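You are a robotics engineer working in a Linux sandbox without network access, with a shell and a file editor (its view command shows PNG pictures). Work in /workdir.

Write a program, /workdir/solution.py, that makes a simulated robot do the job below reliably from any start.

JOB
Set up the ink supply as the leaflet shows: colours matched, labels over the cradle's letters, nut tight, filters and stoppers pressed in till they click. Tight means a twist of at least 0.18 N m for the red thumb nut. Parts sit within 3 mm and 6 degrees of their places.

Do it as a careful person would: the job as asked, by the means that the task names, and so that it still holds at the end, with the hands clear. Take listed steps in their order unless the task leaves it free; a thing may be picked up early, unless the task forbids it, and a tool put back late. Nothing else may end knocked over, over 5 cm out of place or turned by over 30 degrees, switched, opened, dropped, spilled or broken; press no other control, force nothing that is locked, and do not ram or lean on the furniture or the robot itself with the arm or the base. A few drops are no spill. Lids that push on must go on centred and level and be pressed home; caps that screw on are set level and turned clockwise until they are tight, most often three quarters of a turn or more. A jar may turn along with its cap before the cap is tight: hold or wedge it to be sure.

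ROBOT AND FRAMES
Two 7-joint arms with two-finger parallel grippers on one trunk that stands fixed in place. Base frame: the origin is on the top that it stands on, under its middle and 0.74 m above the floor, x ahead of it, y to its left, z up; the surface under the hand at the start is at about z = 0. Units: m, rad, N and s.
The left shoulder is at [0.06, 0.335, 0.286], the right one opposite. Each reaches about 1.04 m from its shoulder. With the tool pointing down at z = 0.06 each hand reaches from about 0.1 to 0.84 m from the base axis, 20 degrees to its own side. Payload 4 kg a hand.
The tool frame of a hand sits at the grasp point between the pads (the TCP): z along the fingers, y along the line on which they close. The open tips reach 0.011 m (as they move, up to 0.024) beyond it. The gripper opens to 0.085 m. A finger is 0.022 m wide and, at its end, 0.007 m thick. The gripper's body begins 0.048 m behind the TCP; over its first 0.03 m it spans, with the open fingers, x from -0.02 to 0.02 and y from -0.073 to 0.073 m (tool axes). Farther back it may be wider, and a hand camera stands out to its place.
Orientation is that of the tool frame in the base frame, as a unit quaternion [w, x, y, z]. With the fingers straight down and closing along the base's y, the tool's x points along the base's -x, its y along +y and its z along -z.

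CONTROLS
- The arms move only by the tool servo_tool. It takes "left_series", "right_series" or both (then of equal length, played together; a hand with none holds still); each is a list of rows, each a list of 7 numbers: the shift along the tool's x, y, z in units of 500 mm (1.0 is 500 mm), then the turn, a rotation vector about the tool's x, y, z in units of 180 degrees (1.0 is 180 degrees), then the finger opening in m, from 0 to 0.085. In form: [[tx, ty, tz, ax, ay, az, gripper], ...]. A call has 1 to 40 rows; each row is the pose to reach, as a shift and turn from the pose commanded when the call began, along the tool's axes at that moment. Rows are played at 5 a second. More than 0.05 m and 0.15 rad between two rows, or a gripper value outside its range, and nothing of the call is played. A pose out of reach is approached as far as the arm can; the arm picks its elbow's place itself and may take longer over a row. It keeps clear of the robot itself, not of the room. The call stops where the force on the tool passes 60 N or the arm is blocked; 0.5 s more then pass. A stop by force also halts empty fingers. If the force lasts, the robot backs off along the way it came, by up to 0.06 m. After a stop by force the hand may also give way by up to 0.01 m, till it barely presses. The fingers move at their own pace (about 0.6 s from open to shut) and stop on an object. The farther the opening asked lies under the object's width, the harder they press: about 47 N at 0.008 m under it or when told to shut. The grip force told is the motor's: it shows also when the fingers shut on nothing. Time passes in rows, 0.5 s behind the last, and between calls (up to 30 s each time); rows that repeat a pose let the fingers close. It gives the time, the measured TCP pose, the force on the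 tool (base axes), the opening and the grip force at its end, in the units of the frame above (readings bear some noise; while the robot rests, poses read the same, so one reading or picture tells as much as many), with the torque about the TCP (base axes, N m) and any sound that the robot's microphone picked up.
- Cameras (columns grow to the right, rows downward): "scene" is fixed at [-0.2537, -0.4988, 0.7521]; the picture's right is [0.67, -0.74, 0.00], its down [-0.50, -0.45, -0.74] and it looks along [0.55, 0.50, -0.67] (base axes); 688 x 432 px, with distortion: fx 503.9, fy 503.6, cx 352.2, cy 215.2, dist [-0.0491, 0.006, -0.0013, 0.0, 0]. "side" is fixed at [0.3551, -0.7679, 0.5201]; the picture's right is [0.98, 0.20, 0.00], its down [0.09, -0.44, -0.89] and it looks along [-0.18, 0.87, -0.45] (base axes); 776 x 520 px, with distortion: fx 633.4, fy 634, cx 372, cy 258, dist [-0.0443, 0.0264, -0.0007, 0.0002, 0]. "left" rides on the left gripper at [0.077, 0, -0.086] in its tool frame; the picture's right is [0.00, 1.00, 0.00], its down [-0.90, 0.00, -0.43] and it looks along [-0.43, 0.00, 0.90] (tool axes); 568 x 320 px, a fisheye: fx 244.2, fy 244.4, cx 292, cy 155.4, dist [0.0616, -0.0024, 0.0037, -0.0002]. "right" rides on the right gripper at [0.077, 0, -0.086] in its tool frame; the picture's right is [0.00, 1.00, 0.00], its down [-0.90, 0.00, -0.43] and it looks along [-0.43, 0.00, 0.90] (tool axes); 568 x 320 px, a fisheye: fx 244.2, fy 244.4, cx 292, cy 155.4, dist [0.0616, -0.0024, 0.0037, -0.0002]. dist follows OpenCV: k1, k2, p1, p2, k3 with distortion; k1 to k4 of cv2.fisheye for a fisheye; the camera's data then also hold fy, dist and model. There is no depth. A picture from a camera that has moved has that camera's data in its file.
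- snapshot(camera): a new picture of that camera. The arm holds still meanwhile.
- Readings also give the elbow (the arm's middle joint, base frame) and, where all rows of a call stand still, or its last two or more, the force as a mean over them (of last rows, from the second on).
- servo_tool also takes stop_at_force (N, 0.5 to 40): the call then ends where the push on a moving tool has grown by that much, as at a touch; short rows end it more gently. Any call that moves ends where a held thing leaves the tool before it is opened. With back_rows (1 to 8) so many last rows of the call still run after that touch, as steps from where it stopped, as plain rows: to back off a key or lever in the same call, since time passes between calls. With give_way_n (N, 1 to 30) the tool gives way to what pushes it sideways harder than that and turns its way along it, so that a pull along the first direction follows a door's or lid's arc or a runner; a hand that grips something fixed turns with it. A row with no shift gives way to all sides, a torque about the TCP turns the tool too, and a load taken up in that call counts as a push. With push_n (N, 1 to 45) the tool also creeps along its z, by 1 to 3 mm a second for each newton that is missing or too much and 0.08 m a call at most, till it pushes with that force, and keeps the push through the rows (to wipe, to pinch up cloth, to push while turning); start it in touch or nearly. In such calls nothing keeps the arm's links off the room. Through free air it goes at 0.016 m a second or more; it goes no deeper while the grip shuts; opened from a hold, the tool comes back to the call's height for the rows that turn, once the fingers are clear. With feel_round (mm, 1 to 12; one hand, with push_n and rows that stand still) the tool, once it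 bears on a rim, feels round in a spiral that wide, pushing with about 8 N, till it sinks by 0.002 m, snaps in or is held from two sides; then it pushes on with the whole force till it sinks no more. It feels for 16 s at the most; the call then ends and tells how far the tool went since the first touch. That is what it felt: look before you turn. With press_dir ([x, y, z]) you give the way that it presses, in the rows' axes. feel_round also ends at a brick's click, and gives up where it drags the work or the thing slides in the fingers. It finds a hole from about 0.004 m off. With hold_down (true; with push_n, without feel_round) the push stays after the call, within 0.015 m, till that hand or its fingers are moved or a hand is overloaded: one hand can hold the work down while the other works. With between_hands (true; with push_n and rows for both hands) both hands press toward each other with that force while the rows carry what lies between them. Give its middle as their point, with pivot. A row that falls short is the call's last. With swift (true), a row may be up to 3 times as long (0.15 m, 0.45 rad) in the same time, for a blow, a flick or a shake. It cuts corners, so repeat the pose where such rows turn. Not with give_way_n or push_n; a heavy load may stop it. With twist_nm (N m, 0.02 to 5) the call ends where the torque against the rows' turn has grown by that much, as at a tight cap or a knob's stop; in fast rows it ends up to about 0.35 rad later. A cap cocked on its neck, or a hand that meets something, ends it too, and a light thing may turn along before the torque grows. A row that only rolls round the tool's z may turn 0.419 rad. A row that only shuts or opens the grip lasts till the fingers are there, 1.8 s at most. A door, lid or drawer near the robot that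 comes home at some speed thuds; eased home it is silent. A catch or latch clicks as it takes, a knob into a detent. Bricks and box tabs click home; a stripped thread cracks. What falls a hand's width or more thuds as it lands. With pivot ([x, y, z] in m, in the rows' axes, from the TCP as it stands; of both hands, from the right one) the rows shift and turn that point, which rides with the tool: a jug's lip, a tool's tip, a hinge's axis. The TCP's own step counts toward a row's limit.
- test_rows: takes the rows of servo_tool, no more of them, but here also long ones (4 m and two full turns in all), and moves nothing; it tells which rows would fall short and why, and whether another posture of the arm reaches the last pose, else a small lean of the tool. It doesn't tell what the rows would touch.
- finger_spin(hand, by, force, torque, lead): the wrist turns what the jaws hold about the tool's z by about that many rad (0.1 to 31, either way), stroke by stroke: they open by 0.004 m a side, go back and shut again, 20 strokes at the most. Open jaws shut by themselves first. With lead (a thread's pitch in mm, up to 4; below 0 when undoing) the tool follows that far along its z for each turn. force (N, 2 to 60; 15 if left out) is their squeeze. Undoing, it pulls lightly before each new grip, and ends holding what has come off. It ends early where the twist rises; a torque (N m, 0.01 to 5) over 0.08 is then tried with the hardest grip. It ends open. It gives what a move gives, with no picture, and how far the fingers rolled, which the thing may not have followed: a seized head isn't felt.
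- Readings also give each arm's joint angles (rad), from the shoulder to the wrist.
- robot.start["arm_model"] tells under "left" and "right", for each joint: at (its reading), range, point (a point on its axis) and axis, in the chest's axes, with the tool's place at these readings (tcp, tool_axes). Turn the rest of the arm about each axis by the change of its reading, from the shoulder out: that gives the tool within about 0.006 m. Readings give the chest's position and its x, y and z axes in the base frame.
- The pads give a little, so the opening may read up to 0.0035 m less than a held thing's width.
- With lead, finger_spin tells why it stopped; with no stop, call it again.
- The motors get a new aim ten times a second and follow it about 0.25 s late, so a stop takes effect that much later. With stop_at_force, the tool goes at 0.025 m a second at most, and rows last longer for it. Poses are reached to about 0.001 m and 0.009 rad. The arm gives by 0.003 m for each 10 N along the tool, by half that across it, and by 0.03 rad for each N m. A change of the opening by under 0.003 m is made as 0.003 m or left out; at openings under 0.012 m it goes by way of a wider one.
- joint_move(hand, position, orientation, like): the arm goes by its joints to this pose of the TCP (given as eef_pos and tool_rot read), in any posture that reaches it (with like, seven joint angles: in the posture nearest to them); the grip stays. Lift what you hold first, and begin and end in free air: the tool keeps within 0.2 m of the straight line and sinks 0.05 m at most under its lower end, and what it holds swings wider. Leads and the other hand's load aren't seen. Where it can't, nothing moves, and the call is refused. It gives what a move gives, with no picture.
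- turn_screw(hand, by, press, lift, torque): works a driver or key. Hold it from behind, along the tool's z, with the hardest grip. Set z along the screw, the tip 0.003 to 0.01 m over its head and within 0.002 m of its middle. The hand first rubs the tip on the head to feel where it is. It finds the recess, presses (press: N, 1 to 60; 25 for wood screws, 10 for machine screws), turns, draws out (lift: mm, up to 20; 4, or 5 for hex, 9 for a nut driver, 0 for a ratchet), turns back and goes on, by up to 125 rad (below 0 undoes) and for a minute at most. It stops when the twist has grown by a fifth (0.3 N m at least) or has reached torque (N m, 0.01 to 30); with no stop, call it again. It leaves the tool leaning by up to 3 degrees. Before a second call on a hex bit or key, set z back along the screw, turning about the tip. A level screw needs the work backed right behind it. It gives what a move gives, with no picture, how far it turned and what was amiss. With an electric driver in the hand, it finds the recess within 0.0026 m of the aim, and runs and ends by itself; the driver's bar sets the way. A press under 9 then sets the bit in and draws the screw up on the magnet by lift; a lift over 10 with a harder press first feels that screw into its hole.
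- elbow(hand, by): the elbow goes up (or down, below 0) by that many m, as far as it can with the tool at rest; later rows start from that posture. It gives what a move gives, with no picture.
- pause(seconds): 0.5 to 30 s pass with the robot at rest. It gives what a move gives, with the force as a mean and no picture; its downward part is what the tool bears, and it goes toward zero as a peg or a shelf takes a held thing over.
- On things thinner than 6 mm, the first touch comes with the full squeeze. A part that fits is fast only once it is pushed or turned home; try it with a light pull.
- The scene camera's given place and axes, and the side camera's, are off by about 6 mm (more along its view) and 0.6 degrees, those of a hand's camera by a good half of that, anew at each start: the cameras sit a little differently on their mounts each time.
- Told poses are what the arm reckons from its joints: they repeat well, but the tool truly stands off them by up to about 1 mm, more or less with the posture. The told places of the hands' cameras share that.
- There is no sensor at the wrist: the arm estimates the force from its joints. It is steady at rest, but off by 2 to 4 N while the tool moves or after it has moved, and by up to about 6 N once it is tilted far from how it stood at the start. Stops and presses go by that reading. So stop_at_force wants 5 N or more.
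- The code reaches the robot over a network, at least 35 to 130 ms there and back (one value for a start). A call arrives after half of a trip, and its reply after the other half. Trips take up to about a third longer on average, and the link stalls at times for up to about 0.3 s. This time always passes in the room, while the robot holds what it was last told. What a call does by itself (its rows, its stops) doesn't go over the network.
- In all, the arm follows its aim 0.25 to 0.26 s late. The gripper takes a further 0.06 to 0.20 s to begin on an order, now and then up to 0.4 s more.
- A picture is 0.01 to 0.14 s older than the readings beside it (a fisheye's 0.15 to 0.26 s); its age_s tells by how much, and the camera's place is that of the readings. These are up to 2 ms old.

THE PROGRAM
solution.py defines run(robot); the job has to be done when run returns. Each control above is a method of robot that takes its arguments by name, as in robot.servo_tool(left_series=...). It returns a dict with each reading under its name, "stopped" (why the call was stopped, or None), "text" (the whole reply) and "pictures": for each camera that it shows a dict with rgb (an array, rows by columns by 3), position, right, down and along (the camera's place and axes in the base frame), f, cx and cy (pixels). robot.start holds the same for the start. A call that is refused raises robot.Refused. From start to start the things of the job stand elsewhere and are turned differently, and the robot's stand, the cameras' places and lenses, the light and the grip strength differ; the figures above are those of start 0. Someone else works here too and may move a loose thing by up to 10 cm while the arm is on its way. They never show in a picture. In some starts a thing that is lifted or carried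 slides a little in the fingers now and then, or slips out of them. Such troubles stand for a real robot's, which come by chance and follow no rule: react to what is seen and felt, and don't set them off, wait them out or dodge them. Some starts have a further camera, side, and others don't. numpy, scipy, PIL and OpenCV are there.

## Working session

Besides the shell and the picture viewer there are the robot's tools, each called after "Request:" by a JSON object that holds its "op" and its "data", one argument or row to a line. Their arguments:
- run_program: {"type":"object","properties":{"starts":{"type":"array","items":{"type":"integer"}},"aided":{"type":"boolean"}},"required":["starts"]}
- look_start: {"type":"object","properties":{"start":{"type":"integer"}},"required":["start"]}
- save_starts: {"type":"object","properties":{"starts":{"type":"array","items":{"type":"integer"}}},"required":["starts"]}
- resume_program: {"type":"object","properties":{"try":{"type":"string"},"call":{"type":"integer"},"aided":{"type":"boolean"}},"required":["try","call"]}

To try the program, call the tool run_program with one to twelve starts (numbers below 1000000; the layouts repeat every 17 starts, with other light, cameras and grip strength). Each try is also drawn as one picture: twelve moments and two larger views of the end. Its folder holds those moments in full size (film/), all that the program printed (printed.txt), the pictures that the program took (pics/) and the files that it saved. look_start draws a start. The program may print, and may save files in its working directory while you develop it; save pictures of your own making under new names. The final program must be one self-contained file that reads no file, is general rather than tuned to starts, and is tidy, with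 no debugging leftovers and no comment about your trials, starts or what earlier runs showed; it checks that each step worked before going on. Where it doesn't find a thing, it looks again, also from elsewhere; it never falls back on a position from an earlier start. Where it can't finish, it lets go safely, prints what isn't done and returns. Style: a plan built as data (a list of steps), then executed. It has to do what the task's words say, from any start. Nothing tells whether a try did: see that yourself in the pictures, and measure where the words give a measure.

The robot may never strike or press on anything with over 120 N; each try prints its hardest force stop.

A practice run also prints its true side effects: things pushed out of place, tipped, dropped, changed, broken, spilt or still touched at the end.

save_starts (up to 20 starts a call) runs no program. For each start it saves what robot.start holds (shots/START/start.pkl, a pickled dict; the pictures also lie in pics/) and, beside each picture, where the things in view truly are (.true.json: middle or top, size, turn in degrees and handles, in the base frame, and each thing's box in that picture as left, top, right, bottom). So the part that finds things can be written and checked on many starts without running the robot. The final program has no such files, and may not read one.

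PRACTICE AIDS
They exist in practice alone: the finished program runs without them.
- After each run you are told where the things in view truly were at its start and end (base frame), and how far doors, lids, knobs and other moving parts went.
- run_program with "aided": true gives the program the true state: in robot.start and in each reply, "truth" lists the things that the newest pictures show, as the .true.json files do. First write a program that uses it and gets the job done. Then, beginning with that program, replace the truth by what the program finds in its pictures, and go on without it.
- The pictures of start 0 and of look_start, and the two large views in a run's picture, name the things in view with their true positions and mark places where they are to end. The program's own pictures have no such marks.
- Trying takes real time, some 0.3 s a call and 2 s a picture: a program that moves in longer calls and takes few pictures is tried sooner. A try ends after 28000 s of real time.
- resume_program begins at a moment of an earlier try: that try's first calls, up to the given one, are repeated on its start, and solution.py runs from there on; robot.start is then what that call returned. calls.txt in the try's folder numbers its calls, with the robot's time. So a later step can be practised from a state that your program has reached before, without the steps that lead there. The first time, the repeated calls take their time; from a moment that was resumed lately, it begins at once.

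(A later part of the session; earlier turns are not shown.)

```bash
cd /workdir && cat src/c_vision.py
```

```text
# ---------------------------------------------------------------- seeing

class Lens:
    """What is learnt about one hand camera: how it sits on its mount, and its colour cast."""

    def __init__(self):
        self.error = np.zeros(6)
        self.gains = None

    @property
    def correction(self):
        return Pose(turn(self.error[3:]), self.error[:3])


class View:
    """One picture of a hand camera."""

    def __init__(self, picture, lens, opening):
        self.lens, self.opening = lens, opening
        self.rgb = np.asarray(picture["rgb"], np.uint8)
        axes = np.array([picture["right"], picture["down"], picture["along"]]).T
        self.told = Pose(Rotation.from_matrix(axes).as_matrix(), picture["position"])
        self.tool = self.told @ CAMERA_MOUNT.inv()
        self.focal = np.array([picture["f"], picture["fy"]])
        self.centre = np.array([picture["cx"], picture["cy"]])
        self.bend = np.r_[np.asarray(picture["dist"])[3::-1], 1]
        pads, links = finger_solids(opening)
        self.fingers = (pads.grown(0.8 * MM) + (links + PALM).grown(2.5 * MM)).placed(self.tool)
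        self.smooth = cv2.GaussianBlur(self.rgb.astype(np.float32), (0, 0), 0.7)
        rough = np.linalg.norm(self.smooth[:, 1:] - self.smooth[:, :-1], axis=2)
        self.grain = float(np.median(rough[:, 100:-100]))
        lit = cv2.blur(self.smooth.max(2), (5, 5)) > 12
        rows, columns = np.indices(lit.shape)
        radius = np.hypot(columns - self.centre[0], rows - self.centre[1])
        self.inside = radius < np.percentile(radius[lit], 99.9) - 8

    @property
    def camera(self):
        return self.told @ self.lens.correction

    def project(self, points):
        c = self.camera.inv()(points)
        r = np.hypot(c[..., 0], c[..., 1]) + 1e-12
        theta = np.minimum(np.arctan2(r, c[..., 2]), 1.6)
        scale = theta * np.polyval(self.bend, theta ** 2) / r
        return c[..., :2] * scale[..., None] * self.focal + self.centre

    def slopes(self, points, normals):
        """Pixels that each point moves along its normal for a metre along each base axis."""
        uv = self.project(points)
        return np.stack([((self.project(points + 1e-5 * a) - uv) * normals).sum(-1) / 1e-5 for a in (X, Y, Z)], -1)

    def ray(self, uv):
        xy = (np.asarray(uv) - self.centre) / self.focal
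        theta = bent = np.linalg.norm(xy) + 1e-12
        for _ in range(8):
            theta = bent / np.polyval(self.bend, theta ** 2)
        return self.camera.R @ np.r_[xy / bent * np.sin(theta), np.cos(theta)]

    def on_level(self, uv, z):
        ray, eye = self.ray(uv), self.camera.p
        return eye + ray * (z - eye[2]) / min(ray[2], -1e-3)

    def pixel_size(self, point):
        return np.linalg.norm(point - self.camera.p) / self.focal[0]

    def sample(self, image, uv):
        uv = np.asarray(uv, np.float32).reshape(-1, np.shape(uv)[-2], 2)
        return cv2.remap(image.astype(np.float32, copy=False), uv[..., 0], uv[..., 1], cv2.INTER_LINEAR)

    def sees(self, points, screens=None):
        uv = self.project(points)
        size = np.array(self.inside.shape[::-1])
        pixel = np.clip(uv, 0, size - 1).astype(int)
        framed = ((uv > 4) & (uv < size - 5)).all(-1) & self.inside[pixel[:, 1], pixel[:, 0]]
        solids = self.fingers if screens is None else self.fingers + screens
        return framed & ~solids.hide(self.camera.p, points)

    def shadow(self, solids):
        """The pixels that the solids cover."""
        mask, camera = np.zeros(self.inside.shape, np.uint8), self.camera
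        for points in solids.skins(0.02, faces=False):
            rays = unit((points - camera.p) @ camera.R)
            rays = rays[rays[:, 2] > 0.05]
            if len(rays) > 2:
                corners = rays[cv2.convexHull(np.float32(rays[:, :2] / rays[:, 2:]), returnPoints=False)[:, 0]]
                outline = np.linspace(corners, np.roll(corners, -1, 0), 8, axis=1).reshape(-1, 3)
                cv2.fillPoly(mask, [np.round(self.project(camera(outline))).astype(np.int32)], 1)
        return mask > 0

    @cached_property
    def clear(self):
        return self.inside & ~self.shadow(self.fingers)

    @cached_property
    def balanced(self):
        """Colours with the cast taken out, judged by the grey things that fill most of a wide view."""
        if self.lens.gains is None:
            pixels = self.smooth[self.clear]
            pixels = pixels[pixels.mean(1) > np.median(pixels.mean(1))]
            cast = np.median(pixels / pixels.mean(1, keepdims=True), axis=0)
            self.lens.gains = (1 / cast).astype(np.float32)
        return self.smooth * self.lens.gains

    @lru_cache(64)
    def likeness(self, colour, size=0.0):
        """For each pixel, from 0 to 1, how much it looks like a thing of this colour and at most this size."""
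        hue, vivid, bright = cv2.split(cv2.cvtColor(self.balanced, cv2.COLOR_RGB2HSV))
        if colour in HUES:
            middle, spread, low, high = HUES[colour]
            like = (np.abs((hue - middle + 180) % 360 - 180) < spread) & (vivid > low) & (vivid <= high) & (bright > 28)
            return like.astype(np.float32)
        kernel = np.ones((int(size * self.focal[0] / max(self.told.p[2] - 0.02, 0.08)) | 1,) * 2, np.uint8)
        lighter = cv2.morphologyEx(np.log(self.balanced[..., 2] + 8), cv2.MORPH_TOPHAT, kernel)
        white = np.clip((lighter - 0.15) / 0.3, 0, 1) * np.clip((0.32 - vivid) / 0.12, 0, 1)
        if colour == "white":
            return white
        if colour == "cream":       # a little warmer than the greys, far less so than the board
            red, green, blue = cv2.split(np.log(cv2.GaussianBlur(self.balanced, (0, 0), 0.6) + 2))
            warmth, tint = red - blue, 2 * green - red - blue
            pale = np.clip((0.26 - warmth) / 0.08, 0, 1) * np.clip((0.14 - np.abs(tint - 0.02)) / 0.05, 0, 1)
            warm = np.clip((warmth - 0.025) / 0.025, 0, 1) * (bright > 45)
            return np.maximum(cv2.morphologyEx(warm * pale, cv2.MORPH_OPEN, np.ones((3, 3))), warm * white)
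        darker = cv2.morphologyEx(np.log(bright + 8), cv2.MORPH_BLACKHAT, kernel)
        black = np.clip((darker - 0.2 - 0.7 * vivid) / 0.3, 0, 1) * np.clip((0.47 - vivid) / 0.12, 0, 1)
        return np.maximum(black, 0.3 * white)       # black shines

    def plan_view(self, image, z, xs, ys, veil=False):
        """The image laid flat on the level z, rows along x and columns along y; and where that is valid."""
        uv = self.project(np.stack(np.meshgrid(xs, ys, [z], indexing="ij"), -1)[:, :, 0])
        return self.sample(image, uv), self.sample(self.clear & ~np.asarray(veil), uv) > 0.99


# hue and its spread in degrees, least and most saturation
HUES = {"cyan": (197, 16, 0.42, 1), "magenta": (332, 20, 0.33, 1), "yellow": (52, 10, 0.55, 1),
        "red": (2, 12, 0.48, 1), "brown": (27, 16, 0.2, 0.62)}


def find_edges(view, shape, pose, screens, reach):
    """For each visible edge point of the shape, the nearest colour step across it in the picture."""
    eye = pose.inv()(view.camera.p)
    points, tangents = shape.edges(eye)
    own = shape.core.hide(eye, points + unit(eye - points) * 0.3 * MM)
    keep = ~own & view.sees(pose(points), screens)
    points, tangents = pose(points[keep]), tangents[keep] @ pose.R.T
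    if not len(points):
        return points, np.zeros((0, 2)), np.zeros(0), np.zeros(0)
    uv = view.project(points)
    along = unit(view.project(points + 1e-4 * tangents) - uv)
    normals = along[:, ::-1] * [-1, 1]
    steps = np.arange(-reach - 1, reach + 1.01, 0.5)
    line = uv[:, None] + steps[:, None] * normals[:, None]
    profile = sum(view.sample(view.smooth, line + k * along[:, None]) for k in (-0.9, 0, 0.9)) / 3
    rise, steps = np.linalg.norm(profile[:, 2:] - profile[:, :-2], axis=2), steps[1:-1]
    left, here, right = rise[:, :-2], rise[:, 1:-1], rise[:, 2:]
    merit = np.sqrt(here) * np.exp(-(steps[1:-1] / reach) ** 2) * ((here >= left) & (here >= right))
    best = np.arange(len(uv)), merit.argmax(1)
    bend = np.minimum(left[best] - 2 * here[best] + right[best], -1e-6)
    offsets = steps[1:-1][best[1]] + np.clip(0.25 * (left[best] - right[best]) / bend, -0.5, 0.5)
    strength = np.clip((here[best] - 1.5 * view.grain - 0.5) / (8 + 2 * view.grain), 0, 1) * (merit[best] > 0)
    return points, normals, offsets, strength


@dataclass
class Fit:
    pose: Pose
    support: float      # share of the visible edges that the pictures bear out
    count: int          # how many edge points were visible


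def freedom(shift, tilt, axes=np.eye(3)):
    """How firmly a fit is tied to its first guess: leeway in mm and degrees along the given axes."""
    leeway = np.r_[np.broadcast_to(shift, 3) * MM, np.broadcast_to(tilt, 3) * DEG]
    frame = np.kron(np.eye(2), axes)
    return frame @ np.diag(leeway ** -2.0) @ frame.T


def robust_step(rows, offsets, strength, scale, stiffness, drift):
    """Least squares with outliers played down, and a spring back to the first guess."""
    step = np.zeros(rows.shape[1])
    for width in (2 * scale, scale, scale, scale):
        weight = strength / (1 + ((offsets - rows @ step) / width) ** 2) ** 2 / 0.6 ** 2
        weighted = rows.T * weight
        step = np.linalg.solve(weighted @ rows + stiffness, weighted @ offsets - stiffness @ drift)
    return step


def refine(shape, guess, views, stiffness, screens=None, reaches=(5, 3.5, 2.5, 2, 2), start=None):
    """Move the shape until its edges lie on the edges in the pictures, which may make it seem a little large or small."""
    pose, stiffness = start or guess, block_diag(stiffness, (0.06 * MM) ** -2)
    for reach in reaches:
        rows, offsets, strengths = [], [], []
        for view in views:
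            points, normals, offset, strength = find_edges(view, shape, pose, screens, reach)
            slope = view.slopes(points, normals)
            rows.append(np.c_[slope, np.cross(points - pose.p, slope), (unit(points - pose.p) * slope).sum(1)])
            offsets.append(offset)
            strengths.append(strength)
        rows, offsets, strengths = map(np.concatenate, (rows, offsets, strengths))
        drift = np.r_[pose.p - guess.p, rotvec(pose.R @ guess.R.T), 0]
        step = robust_step(rows, offsets, strengths, 0.35 * reach, stiffness, drift)
        pose = pose.shifted(step[:3]).turned(step[3:6])
    borne_out = np.sqrt(strengths) * np.exp(-((offsets - rows @ step) / 0.8) ** 2)
    return Fit(pose, float(borne_out.sum() / (len(offsets) + 5)), len(offsets))


def refine_round(spread, rings, shape, guess, *how):
    """The fit from the guess; while it is weak, a clearly better one from rings of starts round it takes its place."""
    fit = refine(shape, guess, *how)
    for ring in range(1, rings + 1):
        if fit.support < 0.62 and fit.count > 60:
            others = [refine(shape, guess.shifted(ring * spread * spin(X)), *how) for spin in spins(6 * ring)]
            fit = max([fit] + [other for other in others if other.support > 1.15 * fit.support], key=lambda f: f.support)
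    return fit


def calibrate(lens, views, things):
    """Find how the camera sits on its mount from views of things that stand still on the table.

    `things` lists (shape, pose, screens); the improved poses are returned.  The unknowns are the
    mount's error, each thing's shift and turn, and the arm's own small error in each view."""
    stiffness = block_diag(freedom(3, 0.4), *[freedom((30, 30, 0.3), (0.03, 0.03, 5))] * len(things),
                           *[freedom(0.5, 0.07)] * len(views))
    state = np.r_[lens.error, np.zeros(len(stiffness) - 6)].reshape(-1, 6)
    for rings, reach, scale in [(3, 2, 12), (2, 2, 12), (2, 2, 5), (1, 2, 3), (0, 5, 2), (0, 3, 1), (0, 2, 0.7), (0, 2, 0.7)]:
        rows, offsets, strengths = [], [], []
        for (k, (shape, pose, screens)), (v, view) in itertools.product(enumerate(things, 1), enumerate(views, 1)):
            lens.error = state[0] + state[-v]
            seen = pose = pose.shifted(state[k, :3]).turned(state[k, 3:])
            if rings:       # at first the views disagree widely, so each has to find the thing by itself
                seen = refine_round(6 * MM, rings, shape, pose, [view], freedom(8, (0.5, 0.5, 3)), screens, (8, 6, 4, 3, 2)).pose
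            points, normals, offset, strength = find_edges(view, shape, seen, screens, reach)
            slope = view.slopes(points, normals)
            offset = offset + (slope * (points - (pose @ seen.inv())(points))).sum(1)
            row = np.zeros((len(points), *state.shape))
            row[:, 0] = row[:, -v] = -np.c_[slope @ view.told.R, np.cross(points - view.camera.p, slope) @ view.told.R]
            row[:, k] = np.c_[slope, np.cross(points - pose.p, slope)]
            rows.append(row.reshape(len(points), state.size))
            offsets.append(offset)
            strengths.append(strength)
        step = robust_step(*map(np.concatenate, (rows, offsets, strengths)), scale, stiffness, state.ravel())
        state = state + step.reshape(-1, 6)
    lens.error = state[0]
    return [pose.shifted(s[:3]).turned(s[3:]) for (_, pose, _), s in zip(things, state[1:])]


def in_front(view, screens, point):
    """The pixels that are hidden by what stands nearer to the camera than the point."""
    eye = view.camera.p
    return view.shadow(screens.near(eye, np.linalg.norm(point - eye)).grown(1.5 * MM)) | ~view.clear


def silhouettes(shape, attitudes, point, slack, floors, evidence):
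    """Poses near the point and on one of the floors, best first, whose silhouettes cover the most evidence.

    `evidence` pairs each view with an image that is above zero on the thing and below zero beside it."""
    skins = [skin[ConvexHull(skin).vertices] for skin in shape.solids.skins(1, faces=False)]
    points, cuts = np.concatenate(skins), np.cumsum([len(skin) for skin in skins])[:-1]
    radius = np.linalg.norm(points, axis=1).max()
    step, turned = min(radius / 10, 0.003), points @ attitudes.transpose(0, 2, 1)
    across = np.arange(-slack, slack, step)
    shifts = np.stack(np.meshgrid(across, across, floors), -1).reshape(-1, 3)
    origins = np.c_[np.tile(point[:2], (len(turned), 1)), -turned[..., 2].min(1)]
    scores = np.zeros((len(turned), len(shifts)), np.float32)
    for view, image in evidence:
        size, centre = view.pixel_size(point), view.project(point)
        zoom = min(1.0, 22 * size / radius)
        half, leeway = int(1.3 * radius / size * zoom) + 1, int((1.5 * slack + 0.5 * radius) / size * zoom) + 1
        window = np.c_[zoom * np.eye(2), half + leeway - zoom * centre]
        patch = cv2.warpAffine(cv2.GaussianBlur(image, (0, 0), 0.4 / zoom), window, (2 * (half + leeway) + 1,) * 2)
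        moved = view.project(shifts + point - shifts.mean(0)) - centre
        for score, corners, origin in zip(scores, turned, origins + shifts.mean(0)):
            middle, stencil = view.project(origin), np.zeros((2 * half + 1,) * 2, np.uint8)
            outline = np.round(16 * ((view.project(corners + origin) - middle) * zoom + half)).astype(np.int32)
            for piece in np.split(outline, cuts):
                cv2.fillConvexPoly(stencil, cv2.convexHull(piece), 1, shift=4)
            match = cv2.matchTemplate(patch, stencil.astype(np.float32), cv2.TM_CCORR) * (size / zoom) ** 2
            score += view.sample(match, ((moved + middle - centre) * zoom + leeway).reshape(len(across), -1, 2)).ravel()
    return [Pose(attitudes[k], origins[k] + shifts[scores[k].argmax()]) for k in np.argsort(-scores.max(1))]


def coverage(shape, pose, evidence):
    """How well the silhouette parts the thing's colour from its surroundings: 1 at best, 0 by chance."""
    inner, outer = [], []
    for view, image in evidence:
        covered, ringed = (view.shadow(shape.solids.grown(by).placed(pose)) for by in (-0.3 * MM, 3.5 * MM))
        inner.append(image[covered & (image != 0)])
        outer.append(image[ringed & ~covered & (image != 0)])
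    inner, outer = np.concatenate(inner), np.concatenate(outer)
    return float(inner.mean() - outer.mean()) if len(inner) > 10 and len(outer) > 10 else 0.0


def find_board(views):
    """The kit board: a brown oblong of known size with no brown round it."""
    cell = 0.005
    xs, ys = np.arange(-0.1, 0.9, cell), np.arange(-1.1, 1.1, cell)
    flat = [view.plan_view(view.likeness("brown"), BOARD_TOP, xs, ys) for view in views]
    seen = sum(valid.astype(np.float32) for _, valid in flat)
    brown = (sum(image * valid for image, valid in flat) / np.maximum(seen, 1) - 0.35) * (seen > 0)
    inner, outer = (cv2.boxFilter(brown.astype(np.float32), -1, (int(0.62 / cell) + k, int(0.28 / cell) + k),
                                  normalize=False) for k in (0, 16))
    merit = 3 * inner - 2 * outer
    i, j = np.unravel_index(merit.argmax(), merit.shape)
    fit = max((refine(BOARD, upright((xs[i] + dx, ys[j] + dy, 0)), views, freedom((20, 20, 0.1), (0.02, 0.02, 1)), TRUNK,
                      (8, 6, 4, 3, 2, 2)) for dx, dy in itertools.product((0, 0.01, -0.01), repeat=2)),
              key=lambda fit: fit.support)
    return fit if inner[i, j] > 0.15 * 0.62 * 0.28 / cell ** 2 and fit.support > 0.2 else None


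def cradle_guesses(views, board):
    """Poses at which the empty cradle's top, light with four dark slots, matches the views."""
    cell = 0.002
    xs, ys = board.p[0] + np.arange(-0.32, 0.32, cell), board.p[1] + np.arange(-0.45, 0.45, cell)
    flat = [view.plan_view(np.log(view.balanced.min(2) + 10), BOARD_TOP + CRADLE_TOP * MM, xs, ys) for view in views]
    grid = np.stack(np.meshgrid(*[np.arange(-54, 55) * cell / MM] * 2, indexing="ij"), -1)
    found = []
    for yaw in np.arange(0, 180, 4) * DEG:
        x, y = np.abs(np.moveaxis(grid @ turn(Z * yaw)[:2, :2], -1, 0))
        slots = (y < 24.7) & (np.minimum(np.abs(x - SLOT_X["yellow"]), np.abs(x - SLOT_X["black"])) < 15.7)
        top = (x < 98.5) & (y < 31.15) & ~slots
        rim = (x < 104) & (y < 36) & ~top & ~slots
        pattern = (top / top.sum() - 0.7 * slots / slots.sum() - 0.3 * rim / rim.sum()).astype(np.float32)
        merit = np.max([cv2.filter2D(image, -1, pattern)
                        - 5 * cv2.filter2D((~valid).astype(np.float32), -1, np.abs(pattern))
                        for image, valid in flat], 0)
        i, j = np.unravel_index(merit.argmax(), merit.shape)
        found.append((merit[i, j], upright((xs[i], ys[j], BOARD_TOP), yaw)))
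    return [pose for _, pose in sorted(found, key=lambda item: -item[0])[:5]]


def letter_votes(cradle, views):
    """How much of the cradle's cyan, magenta and yellow squares shows where this pose has them."""
    votes = 0.0
    for view, colour in itertools.product(views, ("cyan", "magenta", "yellow")):
        square = [(SLOT_X[colour] + x, -31.3, z) for x in (-11, -6, 0, 6, 11) for z in (19, 24, 30, 36, 40)]
        points = cradle(np.array(square) * MM)
        facing = -unit(view.camera.p - points[12]) @ cradle.R[:, 1] > 0.15
        votes += facing * (view.sample(view.likeness(colour), view.project(points))[0] * view.sees(points)).mean()
    return votes


def label_votes(tank, views, screens):
    """Above zero where the pictures show the label on the side where this pose has it, or none on the other."""
    votes = 0.0
    for view, side in itertools.product(views, (-1, 1)):
        label, plain = (tank(np.array([(x, 24.1 * side, z) for x in (-9.5, 9.5) for z in zs]) * MM)
                        for zs in ((0, 8, 16, 24, 32), (-7, -8, -11, -14)))
        facing = side * unit(view.camera.p - label[2]) @ tank.R[:, 1]
        seen = [view.sample(view.balanced, view.project(p))[0].min(1)[view.sees(p, screens)] for p in (label, plain)]
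        if facing > 0.1 and min(map(len, seen)) >= 3:
            paler = np.log((np.median(seen[0]) + 8) / (np.median(seen[1]) + 8))
            votes -= side * min(3 * facing, 1) * np.clip((paler - 0.4) / 0.3, -1, 1)
    return votes


BOARD, CRADLE = board_shape(), cradle_shape()
```

```bash
cd /workdir && cat dev/t6.py dev/lg2.sh dev/trace.py dev/full.py dev/expbase.py dev/dbg.py; ls runs | tail -30
```

```text
exec(open('/workdir/dev/load.py').read())
BC={k:c for c,ks in (((.265,.05),(0,4,5,12)),((.365,-.35),(1,7,16)),((.365,-.25),(2,)),((.365,-.15),(3,6,8,9,10,14,15)),((.365,-.05),(11,)),((.315,-.1),(13,))) for k in ks}
def world(st,seed=0):
    """bench from the saved truth; the axis heading of lying parts is random"""
    b=Bench(); rng=np.random.default_rng(st+100*seed); txt=open('truth_all.txt').read().split('-- ')[1:][st].split('\n')[1:]
    free=lambda k,c:next(p for p in b.parts if p.kind is k and p.pose is None and p.colour==c)
    for l in txt:
        if not l.strip() or 'box' in l: continue
        w=l.split(); name=' '.join(w[:-5]); x,y,z,yaw,tilt=map(float,w[-5:])
        if name=='clamp bar': b.board=upright((x-.11,y+.21,0)); free(BAR,'white').pose=upright((x,y,z),yaw*DEG)
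        elif name=='ink tank cradle': b.cradle=upright((x,y,.009),yaw*DEG)
        elif 'nut' in name: free(NUT,'red').pose=upright((x,y,z))
        elif 'ink tank' in name:
            R=turn(Z*yaw*DEG) if tilt<5 else turn(-X*tilt*DEG)@turn(Z*((np.pi if st==1 else 0) if st in(1,8,12) else np.pi/2))
            free(TANK,w[0]).pose=Pose(R,(x,y,z))@Pose(None,(0,0,-.006))
        elif 'filter' in name or 'stopper' in name:
            k=FILTER if 'filter' in name else STOPPER
            h=(yaw+90*rng.choice([-1,1]))*DEG if seed<2 else rng.uniform(0,7)
            if tilt not in (0,91,180):
                rack=BOARD.solids[1:2].placed(upright((*BC[st],0))); h=min(np.arange(0,360,90)*DEG,key=lambda a:rack.distance([(x+.005*np.cos(a),y+.005*np.sin(a),.015)])[0])+(np.pi if tilt>90 else 0)+rng.uniform(-.3,.3)
            R=turn(Z*h)@turn(Y*(tilt if tilt!=91 else 90)*DEG); P=Pose(R,(x,y,z))@Pose(None,(0,0,.0005 if k is FILTER else .0035))
            if tilt==91: P.p[2]=(0.009 if z>.012 else 0)+k.radius
            free(k,'cream' if k is FILTER else w[0]).pose=P
    return b
if __name__=='__main__':
  seed=int(sys.argv[1])
  for st in map(int,sys.argv[2:]):
    class R: start=pickle.load(open(f'shots/{st}/start.pkl','rb'))
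    b=world(st,seed); pil=Pilot(R,b); out=[]; t=time.time()
    if st in(1,7,16): pil.crew=pil.arms[1:]
    for p in b.parts:
        s=p.name[:3]+{TANK:'T',STOPPER:'S'}.get(p.kind,'')+':'
        for k in range(4):
            try: T=Planner(pil,b,p).plan()
            except Trouble: s+='NONE'; break
            pil.active=T.arm; p.pose=T.goal
            s+='%s%.0f/%.0f'%(T.arm.hand[0],T.cost,angle(T.grip.tool.R[:,2],-Z)/DEG)
            if T.final: break
            s+='>'; s+='H'*(p.kind in PLUGS and not lies(T.goal)); p.pose=T.goal if s[-1]=='H' else Pose(T.goal.R,(*T.goal.p[:2],.009+p.kind.height(T.goal.R)))
        p.pose=b.place_of(p); p.fitted=True; out.append(s)
    print(st,' '.join(out),'%.0fs'%(time.time()-t),flush=True)
#!/bin/bash
# lg2.sh RUN from to [width]
grep -v -E "^\[[0-9 ]+\]  +(snap|joint_? [lr]  p .*\] *$)|DUMPED" /workdir/runs/$1/log.txt | awk -F'[][ ]' -v a=$2 -v b=$3 '$2>=a && $2<=b' | sed -E "s/\{'stopped': 'stopped in row ([0-9]+) \((left|right) hand\): /{row \1 /; s/'stop_at_force'/saf/; s/; the [^}]*\}/}/; s/'press_dir': \[[^]]*\]//; s/ +/ /g" | grep -v -E "${5:-servo [lr] p .* F \[[^]]*\] w [0-9.]+ *$}" | cut -c1-${4:-200}
# ---- development tracing
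import pickle, time, sys, traceback, builtins
np.set_printoptions(precision=2, suppress=True, linewidth=200)
_log = open('log.txt', 'w'); _T = {'n': 0, 'pics': [], 'truth': {}, 'clock': 0, 't0': time.time()}
def log(*a):
    _log.write('[%d %.0f] ' % (_T['n'], _T['clock']) + ' '.join(str(x) for x in a) + '\n'); _log.flush()
def fmt(P): return '%s z%s' % (P.p * 1000, P.R[:, 2]) + ' yaw %.1f' % (P.yaw / DEG)
def dfmt(P): return '%s mm %s deg' % (P.p * 1000, rotvec(P.R) / DEG)
class Spy:
    def __init__(s, robot): s.r = robot; s.start = robot.start; s.Refused = robot.Refused; s.last = robot.start
    def __getattr__(s, name):
        def f(**k):
            try: r = getattr(s.r, name)(**k)
            except s.r.Refused as e:
                log('  REFUSED', name, e, {a: np.array(b) for a, b in k.items() if a in ('position','orientation','like')}); _T['refused']=k; raise
            _T['n'] += 1
            if name == 'snapshot':
                c = k['camera']; p = dict(r['pictures'][c]); p.update(cam=c, n=_T['n'], truth=r.get('truth'), opening=s.last.get(c + '_gripper_width'),
                    tool=(s.last.get(c + '_eef_pos'), s.last.get(c + '_tool_rot')))
                _T['pics'].append(p); log('  snap', c, '#%d' % (len(_T['pics']) - 1))
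            elif name != 'test_rows':
                h = k.get('hand') or ('left' if 'left_series' in k else 'right'); s.last = r; _T['clock'] = r['clock']
                o = {a: b for a, b in k.items() if a not in ('left_series', 'right_series', 'position', 'orientation', 'like', 'hand')}
                extra = {a: (b[:90].replace('the force on the tool changed by as much as was asked','FORCE') if a == 'stopped' else b) for a, b in r.items() if not a.startswith(('left', 'right', 'chest', 'clock', 'text', 'pictures', 'truth', 'stopped ')) and b is not None}
                tail = [l for l in r['text'].split('\n') if l.strip() and not l.startswith(('left', 'right', 'chest', 'clock', 'stopped', 'heard'))]
                log('  ', name[:5], h[0], o or '', 'p', np.array(r[h + '_eef_pos']) * 1000, 'F', np.array(r[h + '_ft_force']).round(0), 'w %.1f' % (r[h + '_gripper_width'] * 1000),
                    ('q %s' % np.array(r[h + '_joint angles'])) if name == 'joint_move' or _T.get('q') else '', extra or '', tail or '')
            return r
        return f
def save_log():
    pickle.dump(_T['pics'], open('log.pkl', 'wb')); log('real time %.0f' % (time.time() - _T['t0']))
def _after_action(r,x,s,part): log('FITTED',part.name,terr(part,s.bench.place_of(part))); _T['dump']=part
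for _st in PLAN:
    def _mk(f):
        def g(s,part):
            f(s,part); log('FITTED',part.name); part.pose,part.fitted=s.bench.place_of(part),True; dump(s,'p%d'%s.bench.parts.index(part))
        return g
    _st.action=_mk(_st.action)
wrap(Fitter,'recover',lambda r,x,s:dump(s,'r%d'%_T['n']))
wrap(Fitter,'press',lambda r,x,arm,c:log('press:',arm.link.clicks-c))
wrap(Finder,'survey',lambda r,x,s:x or dump(_T['F'],'survey'),lambda s:s.surveyed)
wrap(Finder,'inspect',lambda r,x,s,p:(log('inspect: missed',[q.name for q in r]),_T.update(insp=0)),lambda s,p:_T.update(insp=1))
wrap(Finder,'fit_cradle',lambda r,x,s,g,v:_T.get('insp') and log('fit_cradle %.2f'%r.support,(r.pose.p-g.p)*1000))
wrap(Finder,'label_votes',lambda r,x,s,t,p,v:_T.get('insp') and log('label %.1f'%r))
_init=Fitter.__init__
def _init2(s,robot): _init(s,robot); _T['F']=s
Fitter.__init__=_init2
def print(*a): log('TROUBLE' if ': the' in a[0] or ': no' in a[0] or 'refused' in a[0] else 'SAYS',a[0].split(': ',1)[-1] if not a[0].startswith('Not') else a[0]); builtins.print(*a)
_refine=refine
def refine(shape,*a,**k):
    f=_refine(shape,*a,**k); _T['fits']=_T.get('fits',[])[-3:]+[f]; return f
class Cut(Exception): pass
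def _cut(r,x,s,w,v=None):
    _T['searches']=_T.get('searches',0)+(_T['dt']>0)
    _T['lost']=_T.get('lost',0)+any(p.pose is None for p in w)
    if _T['lost']>=2 or _T['searches']>9 or _T['clock']>3600: raise Cut('too many searches')
wrap(Finder,'search',_cut)
def _cut2(r,x,s):
    if _T['clock']>4500 or sum(s.setbacks.values())>16: raise Cut('too long')
wrap(Fitter,'recover',_cut2)
def _run(robot): _real_run(robot)
def dump(F,name):
    b,pil=F.bench,F.pilot; d=lambda P:None if P is None else (P.R,P.p)
    pickle.dump(dict(n=_T['n'],board=d(b.board),cradle=d(b.cradle),parts=[(d(p.pose),p.fitted) for p in b.parts],
        arms=[(a.lens.error,a.lens.gains,a.opening,b.parts.index(a.load) if a.load else None,d(a.hold),a.grasp and (d(a.grasp.tool),a.grasp.width,a.grasp.cost,a.grasp.final,a.grasp.margin,a.grasp.give)) for a in pil.arms],
        crew=[pil.arms.index(a) for a in pil.crew],active=pil.arms.index(pil.active),start=_T['start']),open('s_%s.pkl'%name,'wb')); log('DUMPED',name,'call',_T['n'])
def restore(robot,path):
    s=pickle.load(open(path,'rb')); u=lambda x:None if x is None else Pose(*x); _T['start']=s['start']
    robot.start={**s['start'],**robot.start}; robot.last=robot.start
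    F=Fitter(robot); b,pil=F.bench,F.pilot; b.board,b.cradle=u(s['board']),u(s['cradle'])
    for p,(P,f) in zip(b.parts,s['parts']): p.pose,p.fitted=u(P),f
    for a,(e,g,o,l,h,G) in zip(pil.arms,s['arms']):
        a.lens.error,a.lens.gains,a.opening,a.load,a.hold=e,g,o,None if l is None else b.parts[l],u(h); a.grasp=G and Grip(u(G[0]),*G[1:])
    pil.active=pil.arms[s['active']]; pil.crew=[pil.arms[k] for k in s['crew']]; _T['n']=s['n']; F.finder.surveyed=True
    return F
def truths(name):
    T=_T['pics'][-1]['truth'] if _T['pics'] else None
    if not T: return []
    T=T if isinstance(T,list) else T['things']
    return [t for t in T if name in t['name']]
def tname(part):
    return {TANK:part.colour+' ink',BAR:'clamp bar',NUT:'nut',FILTER:'filter',STOPPER:part.colour+' stopper'}[part.kind]
def terr(part,pose):
    T=truths(tname(part))
    if not T or pose is None: return ''
    pts=shape_body(part.kind.shape).points; m=pose((pts.max(0)+pts.min(0))/2)
    t=min(T,key=lambda t:np.linalg.norm(t['centre']-m)); return 'ERR %s tilt %s/%.0f'%(((m-t['centre'])*1000).round(1),t['tilt'],angle(pose.R[:,2],Z)/DEG)
def wrap(cls,name,after,before=None):
    f=getattr(cls,name); static=isinstance(cls.__dict__[name],staticmethod)
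    def g(*a,**k):
        x=before(*a,**k) if before else None
        t=time.time(); r=f(*a,**k); _T['dt']=time.time()-t
        after(r,x,*a,**k); return r
    setattr(cls,name,staticmethod(g) if static else g)
wrap(Finder,'tune_lens',lambda r,x,s,arm,e:log('lens',arm.hand,len(r),arm.lens.error[:3]*1000,arm.lens.error[3:]/DEG,'cradle',fmt(s.bench.cradle)))
wrap(Finder,'read_letters',lambda r,x,s,v:log('letters: cradle',fmt(s.bench.cradle),[(t['centre'],t['yaw']) for t in truths('cradle')]))
wrap(Finder,'search',lambda r,x,s,w,v=None:log('search %.0fs:'%_T['dt'],[(p.name[:9],None if p.pose is None else (p.pose.p*1000).round().astype(int).tolist()) for p in s.bench.parts if not p.fitted]))
wrap(Finder,'locate',lambda r,x,s,p:log('located',p.name,fmt(p.pose),terr(p,p.pose)))
wrap(Finder,'confirm',lambda r,x,s,p,v,g:(len(v)==1 or _T.get('insp')) and log('confirm',p.name,'%.2f n %d'%(r.support,r.count),'moved',(r.pose.p-g.p)*1000,rotvec(r.pose.R@g.R.T)/DEG,terr(p,r.pose)))
wrap(Finder,'in_hand',lambda r,x,s,arm,v:log('in_hand %.2f n %d'%(r.support,r.count),'moved',(arm.hold.p-x.p)*1000,rotvec(arm.hold.R@x.R.T)/DEG,terr(arm.load,r.pose)),lambda s,arm,v:arm.hold)
wrap(Finder,'base_in',lambda r,x,s,v,arm:log('base_in',['%.2f/%d'%(f.support,f.count) for f in _T['fits'][-1-(arm.load.base is not None):]],'moved',(r.p-x.p)*1000,rotvec(r.R@x.R.T)/DEG,'load rel',dfmt((r@arm.load.seat).inv()@arm.load_pose)),lambda s,v,arm:s.bench.base_of(arm.load))
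wrap(Planner,"plan",lambda r,x,s,*a,**k:log("plan %.0fs"%_T["dt"],s.part.name,r.arm.hand,"cost %.1f final %d lean %.0f"%(r.cost,r.final,angle(r.grip.tool.R[:,2],-Z)/DEG),"w %.1f+%.0f"%(r.grip.width*1000,r.grip.margin*1000),"goal",fmt(r.goal)))
wrap(Fitter,'lower',lambda r,x,*a:log('lower: short %.1f'%(r*1000)))
_real_run=run
def run(robot):
    _T['start']={k:v for k,v in robot.start.items() if k!='pictures'}
    try: _run(Spy(robot))
    except Exception: log(traceback.format_exc())
    save_log()
_route0=Pilot._route
def _route1(self,arm,target,onward,hand,obstacles):
    try: return _route0(self,arm,target,onward,hand,obstacles)
    except Trouble:
        log('ROUTE from',fmt(arm.pose),arm.joints,'to',fmt(target),'gaps',obstacles.gap(hand.placed(arm.pose)),obstacles.gap(hand.placed(target)),self.bench.obstacles(arm.load).gap(hand.placed(target)))
        q,s=arm.chain.postures(onward); log(len(q),q[np.argsort(s)[:3]],np.sort(s)[:3])
        for k in np.argsort(s)[:2]:
            J=arm.chain.place(q[k])[0]; log('forearm',obstacles.solids.distance(np.linspace(J[3],J[5],5)),arm.chain.follow(q[k],onward,raised(target,hand)))
        raise
Pilot._route=_route1
027_start43
027_start44
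028_start34
028_start35
028_start36
028_start38
028_start39
028_start40
028_start41
028_start42
028_start43
028_start44
029_start55
029_start56
029_start61
029_start62
029_start63
029_start64
029_start65
029_start66
029_start67
030_start72
030_start73
030_start78
030_start79
030_start80
030_start81
030_start82
030_start84
fake
```

```bash
cd /workdir && for r in 030_start72 030_start80 030_start82; do echo == $r; grep -n -E "ROUTE|forearm|TROUBLE" runs/$r/log.txt | cut -c1-330; done; cat dev/load.py dev/rv.py
```

```text
== 030_start72
138:[116 330] TROUBLE the left hand fell short of its aim (stopped (left hand): the held thing left the tool; the commanded pose is now the measured one)
834:[642 1635] ROUTE from [ 111.9 -177.8   47.9] z[-0.  0. -1.] yaw -30.4 [ 1.46  0.78 -0.    1.61  0.    0.76 -0.94] to [ 116.14 -239.71   67.82] z[-0.75  0.08 -0.66] yaw 173.6 gaps 0.020843889806828813 -0.005034728923726008 -0.0028537762664370137
838:[642 1635] forearm [0.27 0.25 0.24 0.23 0.19] [ 1.12  1.06  0.    0.86 -0.7   1.72  2.21]
839:[642 1635] forearm [0.28 0.25 0.24 0.23 0.19] [ 1.08  1.06 -0.11  0.86 -0.62  1.69  2.17]
840:[642 1635] TROUBLE no clear way for the left arm
904:[691 1748] ROUTE from [ 224.3 -245.7  144. ] z[ 0.  0. -1.] yaw -120.0 [ 1.28  0.82 -0.01  1.14  0.01  1.18  0.8 ] to [ 117.17 -240.01   68.  ] z[-0.64  0.08 -0.77] yaw 172.7 gaps 0.01831832634676067 -0.005196399846071446 -0.0030154335839870025
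908:[691 1748] forearm [0.26 0.25 0.22 0.2  0.2 ] [ 1.17  0.98  0.    0.92 -0.59  1.63  2.18]
909:[691 1748] forearm [0.27 0.26 0.23 0.21 0.2 ] [ 1.12  0.98 -0.12  0.92 -0.5   1.6   2.14]
910:[691 1748] TROUBLE no clear way for the left arm
923:[700 1764] ROUTE from [  32.4 -134.8  144.5] z[-0. -0. -1.] yaw -120.3 [ 1.59  0.54 -0.06  1.69  0.03  0.91  0.44] to [ 116.12 -239.86   68.15] z[-0.75  0.1  -0.66] yaw 172.1 gaps 0.026997133315502995 -0.0059359714253989365 -0.0037549033915327407
927:[700 1764] forearm [0.27 0.25 0.23 0.23 0.19] [ 1.13  1.07  0.    0.83 -0.69  1.75  2.21]
928:[700 1764] forearm [0.27 0.24 0.24 0.23 0.19] [ 1.09  1.08 -0.11  0.83 -0.61  1.72  2.17]
929:[700 1764] TROUBLE no clear way for the left arm
942:[709 1780] ROUTE from [ 224.8 -246.   144.9] z[ 0.  0. -1.] yaw -120.1 [ 1.28  0.82 -0.03  1.13  0.02  1.19  0.79] to [ 117.18 -240.07   67.98] z[-0.64  0.09 -0.77] yaw -8.3 gaps 0.018601406873213905 -0.00575831010960863 -0.003577259048016125
946:[709 1780] forearm [0.26 0.24 0.22 0.2  0.2 ] [ 1.17  0.99  0.    0.9  -0.58  1.65 -0.95]
947:[709 1780] forearm [0.27 0.26 0.22 0.2  0.2 ] [ 1.13  0.99 -0.12  0.9  -0.5   1.62 -0.99]
948:[709 1780] TROUBLE no clear way for the left arm
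== 030_start80
878:[686 1802] ROUTE from [  40.5 -189.5   64. ] z[ 0. -0. -1.] yaw 60.1 [ 1.69  0.76  0.13  1.57 -0.13  0.81 -2.55] to [ 111.92 -163.45   73.83] z[ 0.82 -0.16 -0.54] yaw -10.7 gaps 0.020530438281469027 0.03207715236266203 0.03207715236266203
882:[686 1802] forearm [0.02 0.04 0.07 0.1  0.11] [ 2.18  0.78  0.28  1.69  0.88  1.14 -2.33]
883:[686 1802] forearm [0.05 0.06 0.08 0.11 0.11] [ 2.26  0.8   0.42  1.69  0.79  1.07 -2.27]
884:[686 1802] TROUBLE no clear way for the left arm
897:[695 1822] ROUTE from [ 170.3 -212.8   57.6] z[ 0. -0. -1.] yaw 60.1 [ 1.38  0.83  0.02  1.43 -0.02  0.87 -2.4 ] to [ 115.48 -163.77   77.22] z[ 0.74 -0.15 -0.66] yaw 168.5 gaps 0.024934964602846714 0.018983604499424912 0.018983604499424912
901:[695 1822] forearm [ 0.   -0.    0.03  0.07  0.11] [1.94 0.66 0.   1.7  0.93 1.18 0.84]
902:[695 1822] forearm [0.03 0.01 0.03 0.07 0.11] [ 1.84  0.67 -0.16  1.7   1.    1.25  0.79]
903:[695 1822] TROUBLE no clear way for the left arm
916:[704 1843] ROUTE from [  42.  -188.3   64.4] z[ 0.  0. -1.] yaw 60.3 [ 1.69  0.76  0.14  1.57 -0.13  0.82 -2.55] to [ 113.99 -163.97   75.52] z[ 0.74 -0.14 -0.66] yaw -10.9 gaps 0.02060470301949431 0.034912201295865336 0.034912201295865336
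920:[704 1843] forearm [-0.02 -0.    0.04  0.08  0.12] [ 2.04  0.69  0.15  1.7   0.86  1.11 -2.26]
921:[704 1843] forearm [ 0.   -0.    0.03  0.08  0.12] [ 1.94  0.69  0.    1.7   0.93  1.18 -2.32]
922:[704 1843] TROUBLE no clear way for the left arm
942:[720 1888] TROUBLE the right hand fell short of its aim (out of reach)
961:[735 1926] ROUTE from [ 170.5 -211.1   57.2] z[-0. -0. -1.] yaw 60.1 [ 1.37  0.83  0.01  1.44 -0.01  0.87 -2.41] to [ 115.32 -163.78   77.05] z[ 0.74 -0.15 -0.66] yaw 168.6 gaps 0.024398375749657867 0.01918142289756132 0.01918142289756132
965:[735 1926] forearm [ 0.   -0.    0.03  0.07  0.11] [1.94 0.66 0.   1.7  0.93 1.19 0.84]
966:[735 1926] forearm [0.03 0.01 0.03 0.07 0.11] [ 1.84  0.67 -0.16  1.7   1.    1.26  0.79]
967:[735 1926] TROUBLE no clear way for the left arm
985:[749 1962] ROUTE from [ 200.4 -719.8  300.5] z[ 0. -0. -1.] yaw -31.1 [-1.22  0.26  0.02  1.57 -0.01  1.3   0.69] to [ 115.47 -164.09   76.99] z[ 0.74 -0.14 -0.66] yaw 169.3 gaps 0.11705826971588718 0.020688587174578475 0.020688587174578475
989:[749 1962] forearm [0.06 0.07 0.09 0.1  0.12] [2.27 0.35 0.   2.37 0.54 1.2  0.28]
990:[749 1962] forearm [0.09 0.09 0.1  0.11 0.12] [2.48 0.36 0.27 2.37 0.5  1.15 0.38]
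991:[749 1962] TROUBLE no clear way for the right arm
1006:[760 1992] ROUTE from [ 170.4 -212.6   57.5] z[ 0.  0. -1.] yaw 59.9 [ 1.39  0.84  0.03  1.43 -0.03  0.88 -2.39] to [ 118.08 -164.31   78.62] z[ 0.63 -0.12 -0.77] yaw -11.2 gaps 0.024859222173852284 0.037203215089273614 0.03850397652464377
1010:[760 1992] forearm [0.04 0.02 0.03 0.06 0.1 ] [ 1.86  0.62  0.    1.69  0.81  1.08 -2.16]
1011:[760 1992] forearm [0.07 0.04 0.03 0.06 0.1 ] [ 1.75  0.62 -0.17  1.69  0.89  1.15 -2.22]
1012:[760 1992] TROUBLE no clear way for the left arm
1025:[769 2020] ROUTE from [  41.1 -187.9   65.1] z[ 0. -0. -1.] yaw 60.0 [ 1.69  0.76  0.14  1.57 -0.13  0.81 -2.55] to [ 118.12 -164.27   78.79] z[ 0.63 -0.12 -0.77] yaw 168.9 gaps 0.021683022889700504 0.03722123165939477 0.03852830461166353
1029:[769 2020] forearm [0.04 0.02 0.03 0.06 0.1 ] [1.86 0.62 0.   1.69 0.81 1.08 0.98]
1030:[769 2020] forearm [0.07 0.04 0.03 0.06 0.1 ] [ 1.75  0.62 -0.17  1.69  0.89  1.15  0.92]
1031:[769 2020] TROUBLE no clear way for the left arm
== 030_start82
618:[463 1187] ROUTE from [ 248.2 -314.4   81.8] z[ 0. -0. -1.] yaw -60.1 [ 1.28  1.08 -0.01  0.79  0.01  1.27 -0.24] to [ 185.51 -335.46   64.59] z[ 0.06 -0.84 -0.54] yaw -86.0 gaps 0.05193505351413253 -0.0112505824078553 -0.009019561039891988
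622:[463 1187] forearm [0.08 0.1  0.12 0.14 0.11] [ 1.72  0.74  0.6   1.94 -2.43  0.67  2.33]
623:[463 1187] forearm [0.11 0.12 0.14 0.15 0.11] [ 1.72  0.74  0.6   1.94 -2.43  0.67  2.33]
624:[463 1187] TROUBLE no clear way for the left arm
import sys,pickle,glob,time; sys.path.insert(0,'/workdir')
for _f in sorted(glob.glob('/workdir/src/*.py')): exec(compile(open(_f).read(),_f,'exec'))
from dev.mont import mont
np.set_printoptions(precision=3,suppress=True,linewidth=170)
def draw(view,items,scale=2,r=None,screens=None,at=None):
    im=cv2.resize(view.rgb,None,fx=scale,fy=scale,interpolation=cv2.INTER_CUBIC)
    for shape,pose in items:
        pts,n,o,s=find_edges(view,shape,pose,screens,2)
        for q,oo,ss in zip(view.project(pts),o,s):
            cv2.circle(im,tuple(np.round((q+.5)*scale-.5).astype(int)),1 if scale>2 else 0,(0,255,0) if ss>0.1 and abs(oo)<0.8 else (255,0,0),-1)
    if r:
        c=(view.project(items[0][1].p if at is None else at)+.5)*scale
        im=cv2.getRectSubPix(im,(int(2*r*scale),int(2*r*scale)),(float(np.clip(c[0],0,im.shape[1]-1)),float(np.clip(c[1],0,im.shape[0]-1))))
    return im[::-1,::-1].copy()
exec(open('/workdir/dev/load.py').read())
def state(path):
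    s=pickle.load(open(path,'rb')); u=lambda x:None if x is None else Pose(*x)
    b=Bench(); b.board,b.cradle=u(s['board']),u(s['cradle'])
    for p,(P,f) in zip(b.parts,s['parts']): p.pose,p.fitted=u(P),f
    lens={}
    for h,a in zip(HANDS,s['arms']): lens[h]=Lens(); lens[h].error,lens[h].gains=a[0],a[1]
    return b,lens,s
def views(run,lens):
    V={}
    for p in pickle.load(open(f'/workdir/runs/{run}/log.pkl','rb')):
        v=View(p,lens[p['cam']],min(p['opening'],OPEN)); v.hand=p['cam']; v.n=p['n']; T=p['truth']; v.truth=T if isinstance(T,list) or T is None else T['things']; V[p['n']]=v
    return V
def true(v,name): return [t for t in v.truth if name in t['name']]
def save(im,name): cv2.imwrite('/workdir/tmp/'+name+'.png',im[...,::-1])
import json,re,os
_views=views
def views(run,lens,upto=10**9):
    """from log.pkl, or else from the pics folder"""
    if os.path.exists(f'/workdir/runs/{run}/log.pkl'): return _views(run,lens)
    files=[f for f in sorted(glob.glob(f'/workdir/runs/{run}/pics/*.json'),key=lambda f:int(os.path.basename(f).split('_')[0])) if not os.path.basename(f).startswith('000') and 'true' not in f]
    V={}; w={'l':85.,'r':85.}; k=0
    for l in open(f'/workdir/runs/{run}/log.txt'):
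        m=re.match(r'\[(\d+) \d+\] +(servo|joint|finge) ([lr]).* w ([0-9.]+)',l)
        if m: w[m[3]]=float(m[4])
        m=re.match(r'\[(\d+) \d+\] +snap (\w+)',l)
        if m and int(m[1])<=upto and k<len(files):
            assert m[2] in files[k],(l,files[k]); p=json.load(open(files[k])); p['rgb']=cv2.imread(files[k][:-4]+'png')[...,::-1]; k+=1
            v=View(p,lens[m[2]],min(w[m[2][0]]/1000,OPEN)); v.hand=m[2]; v.n=int(m[1]); v.truth=None; V[v.n]=v
    return V
def truth0(layout):
    out=[]
    for l in open('/workdir/truth_all.txt').read().split('-- ')[1:][layout].split('\n')[1:]:
        w=l.split()
        if w and 'box' not in l: out.append(dict(name=' '.join(w[:-5]),centre=np.array(w[-5:-2],float),yaw=float(w[-2]),tilt=float(w[-1])))
    return out
```

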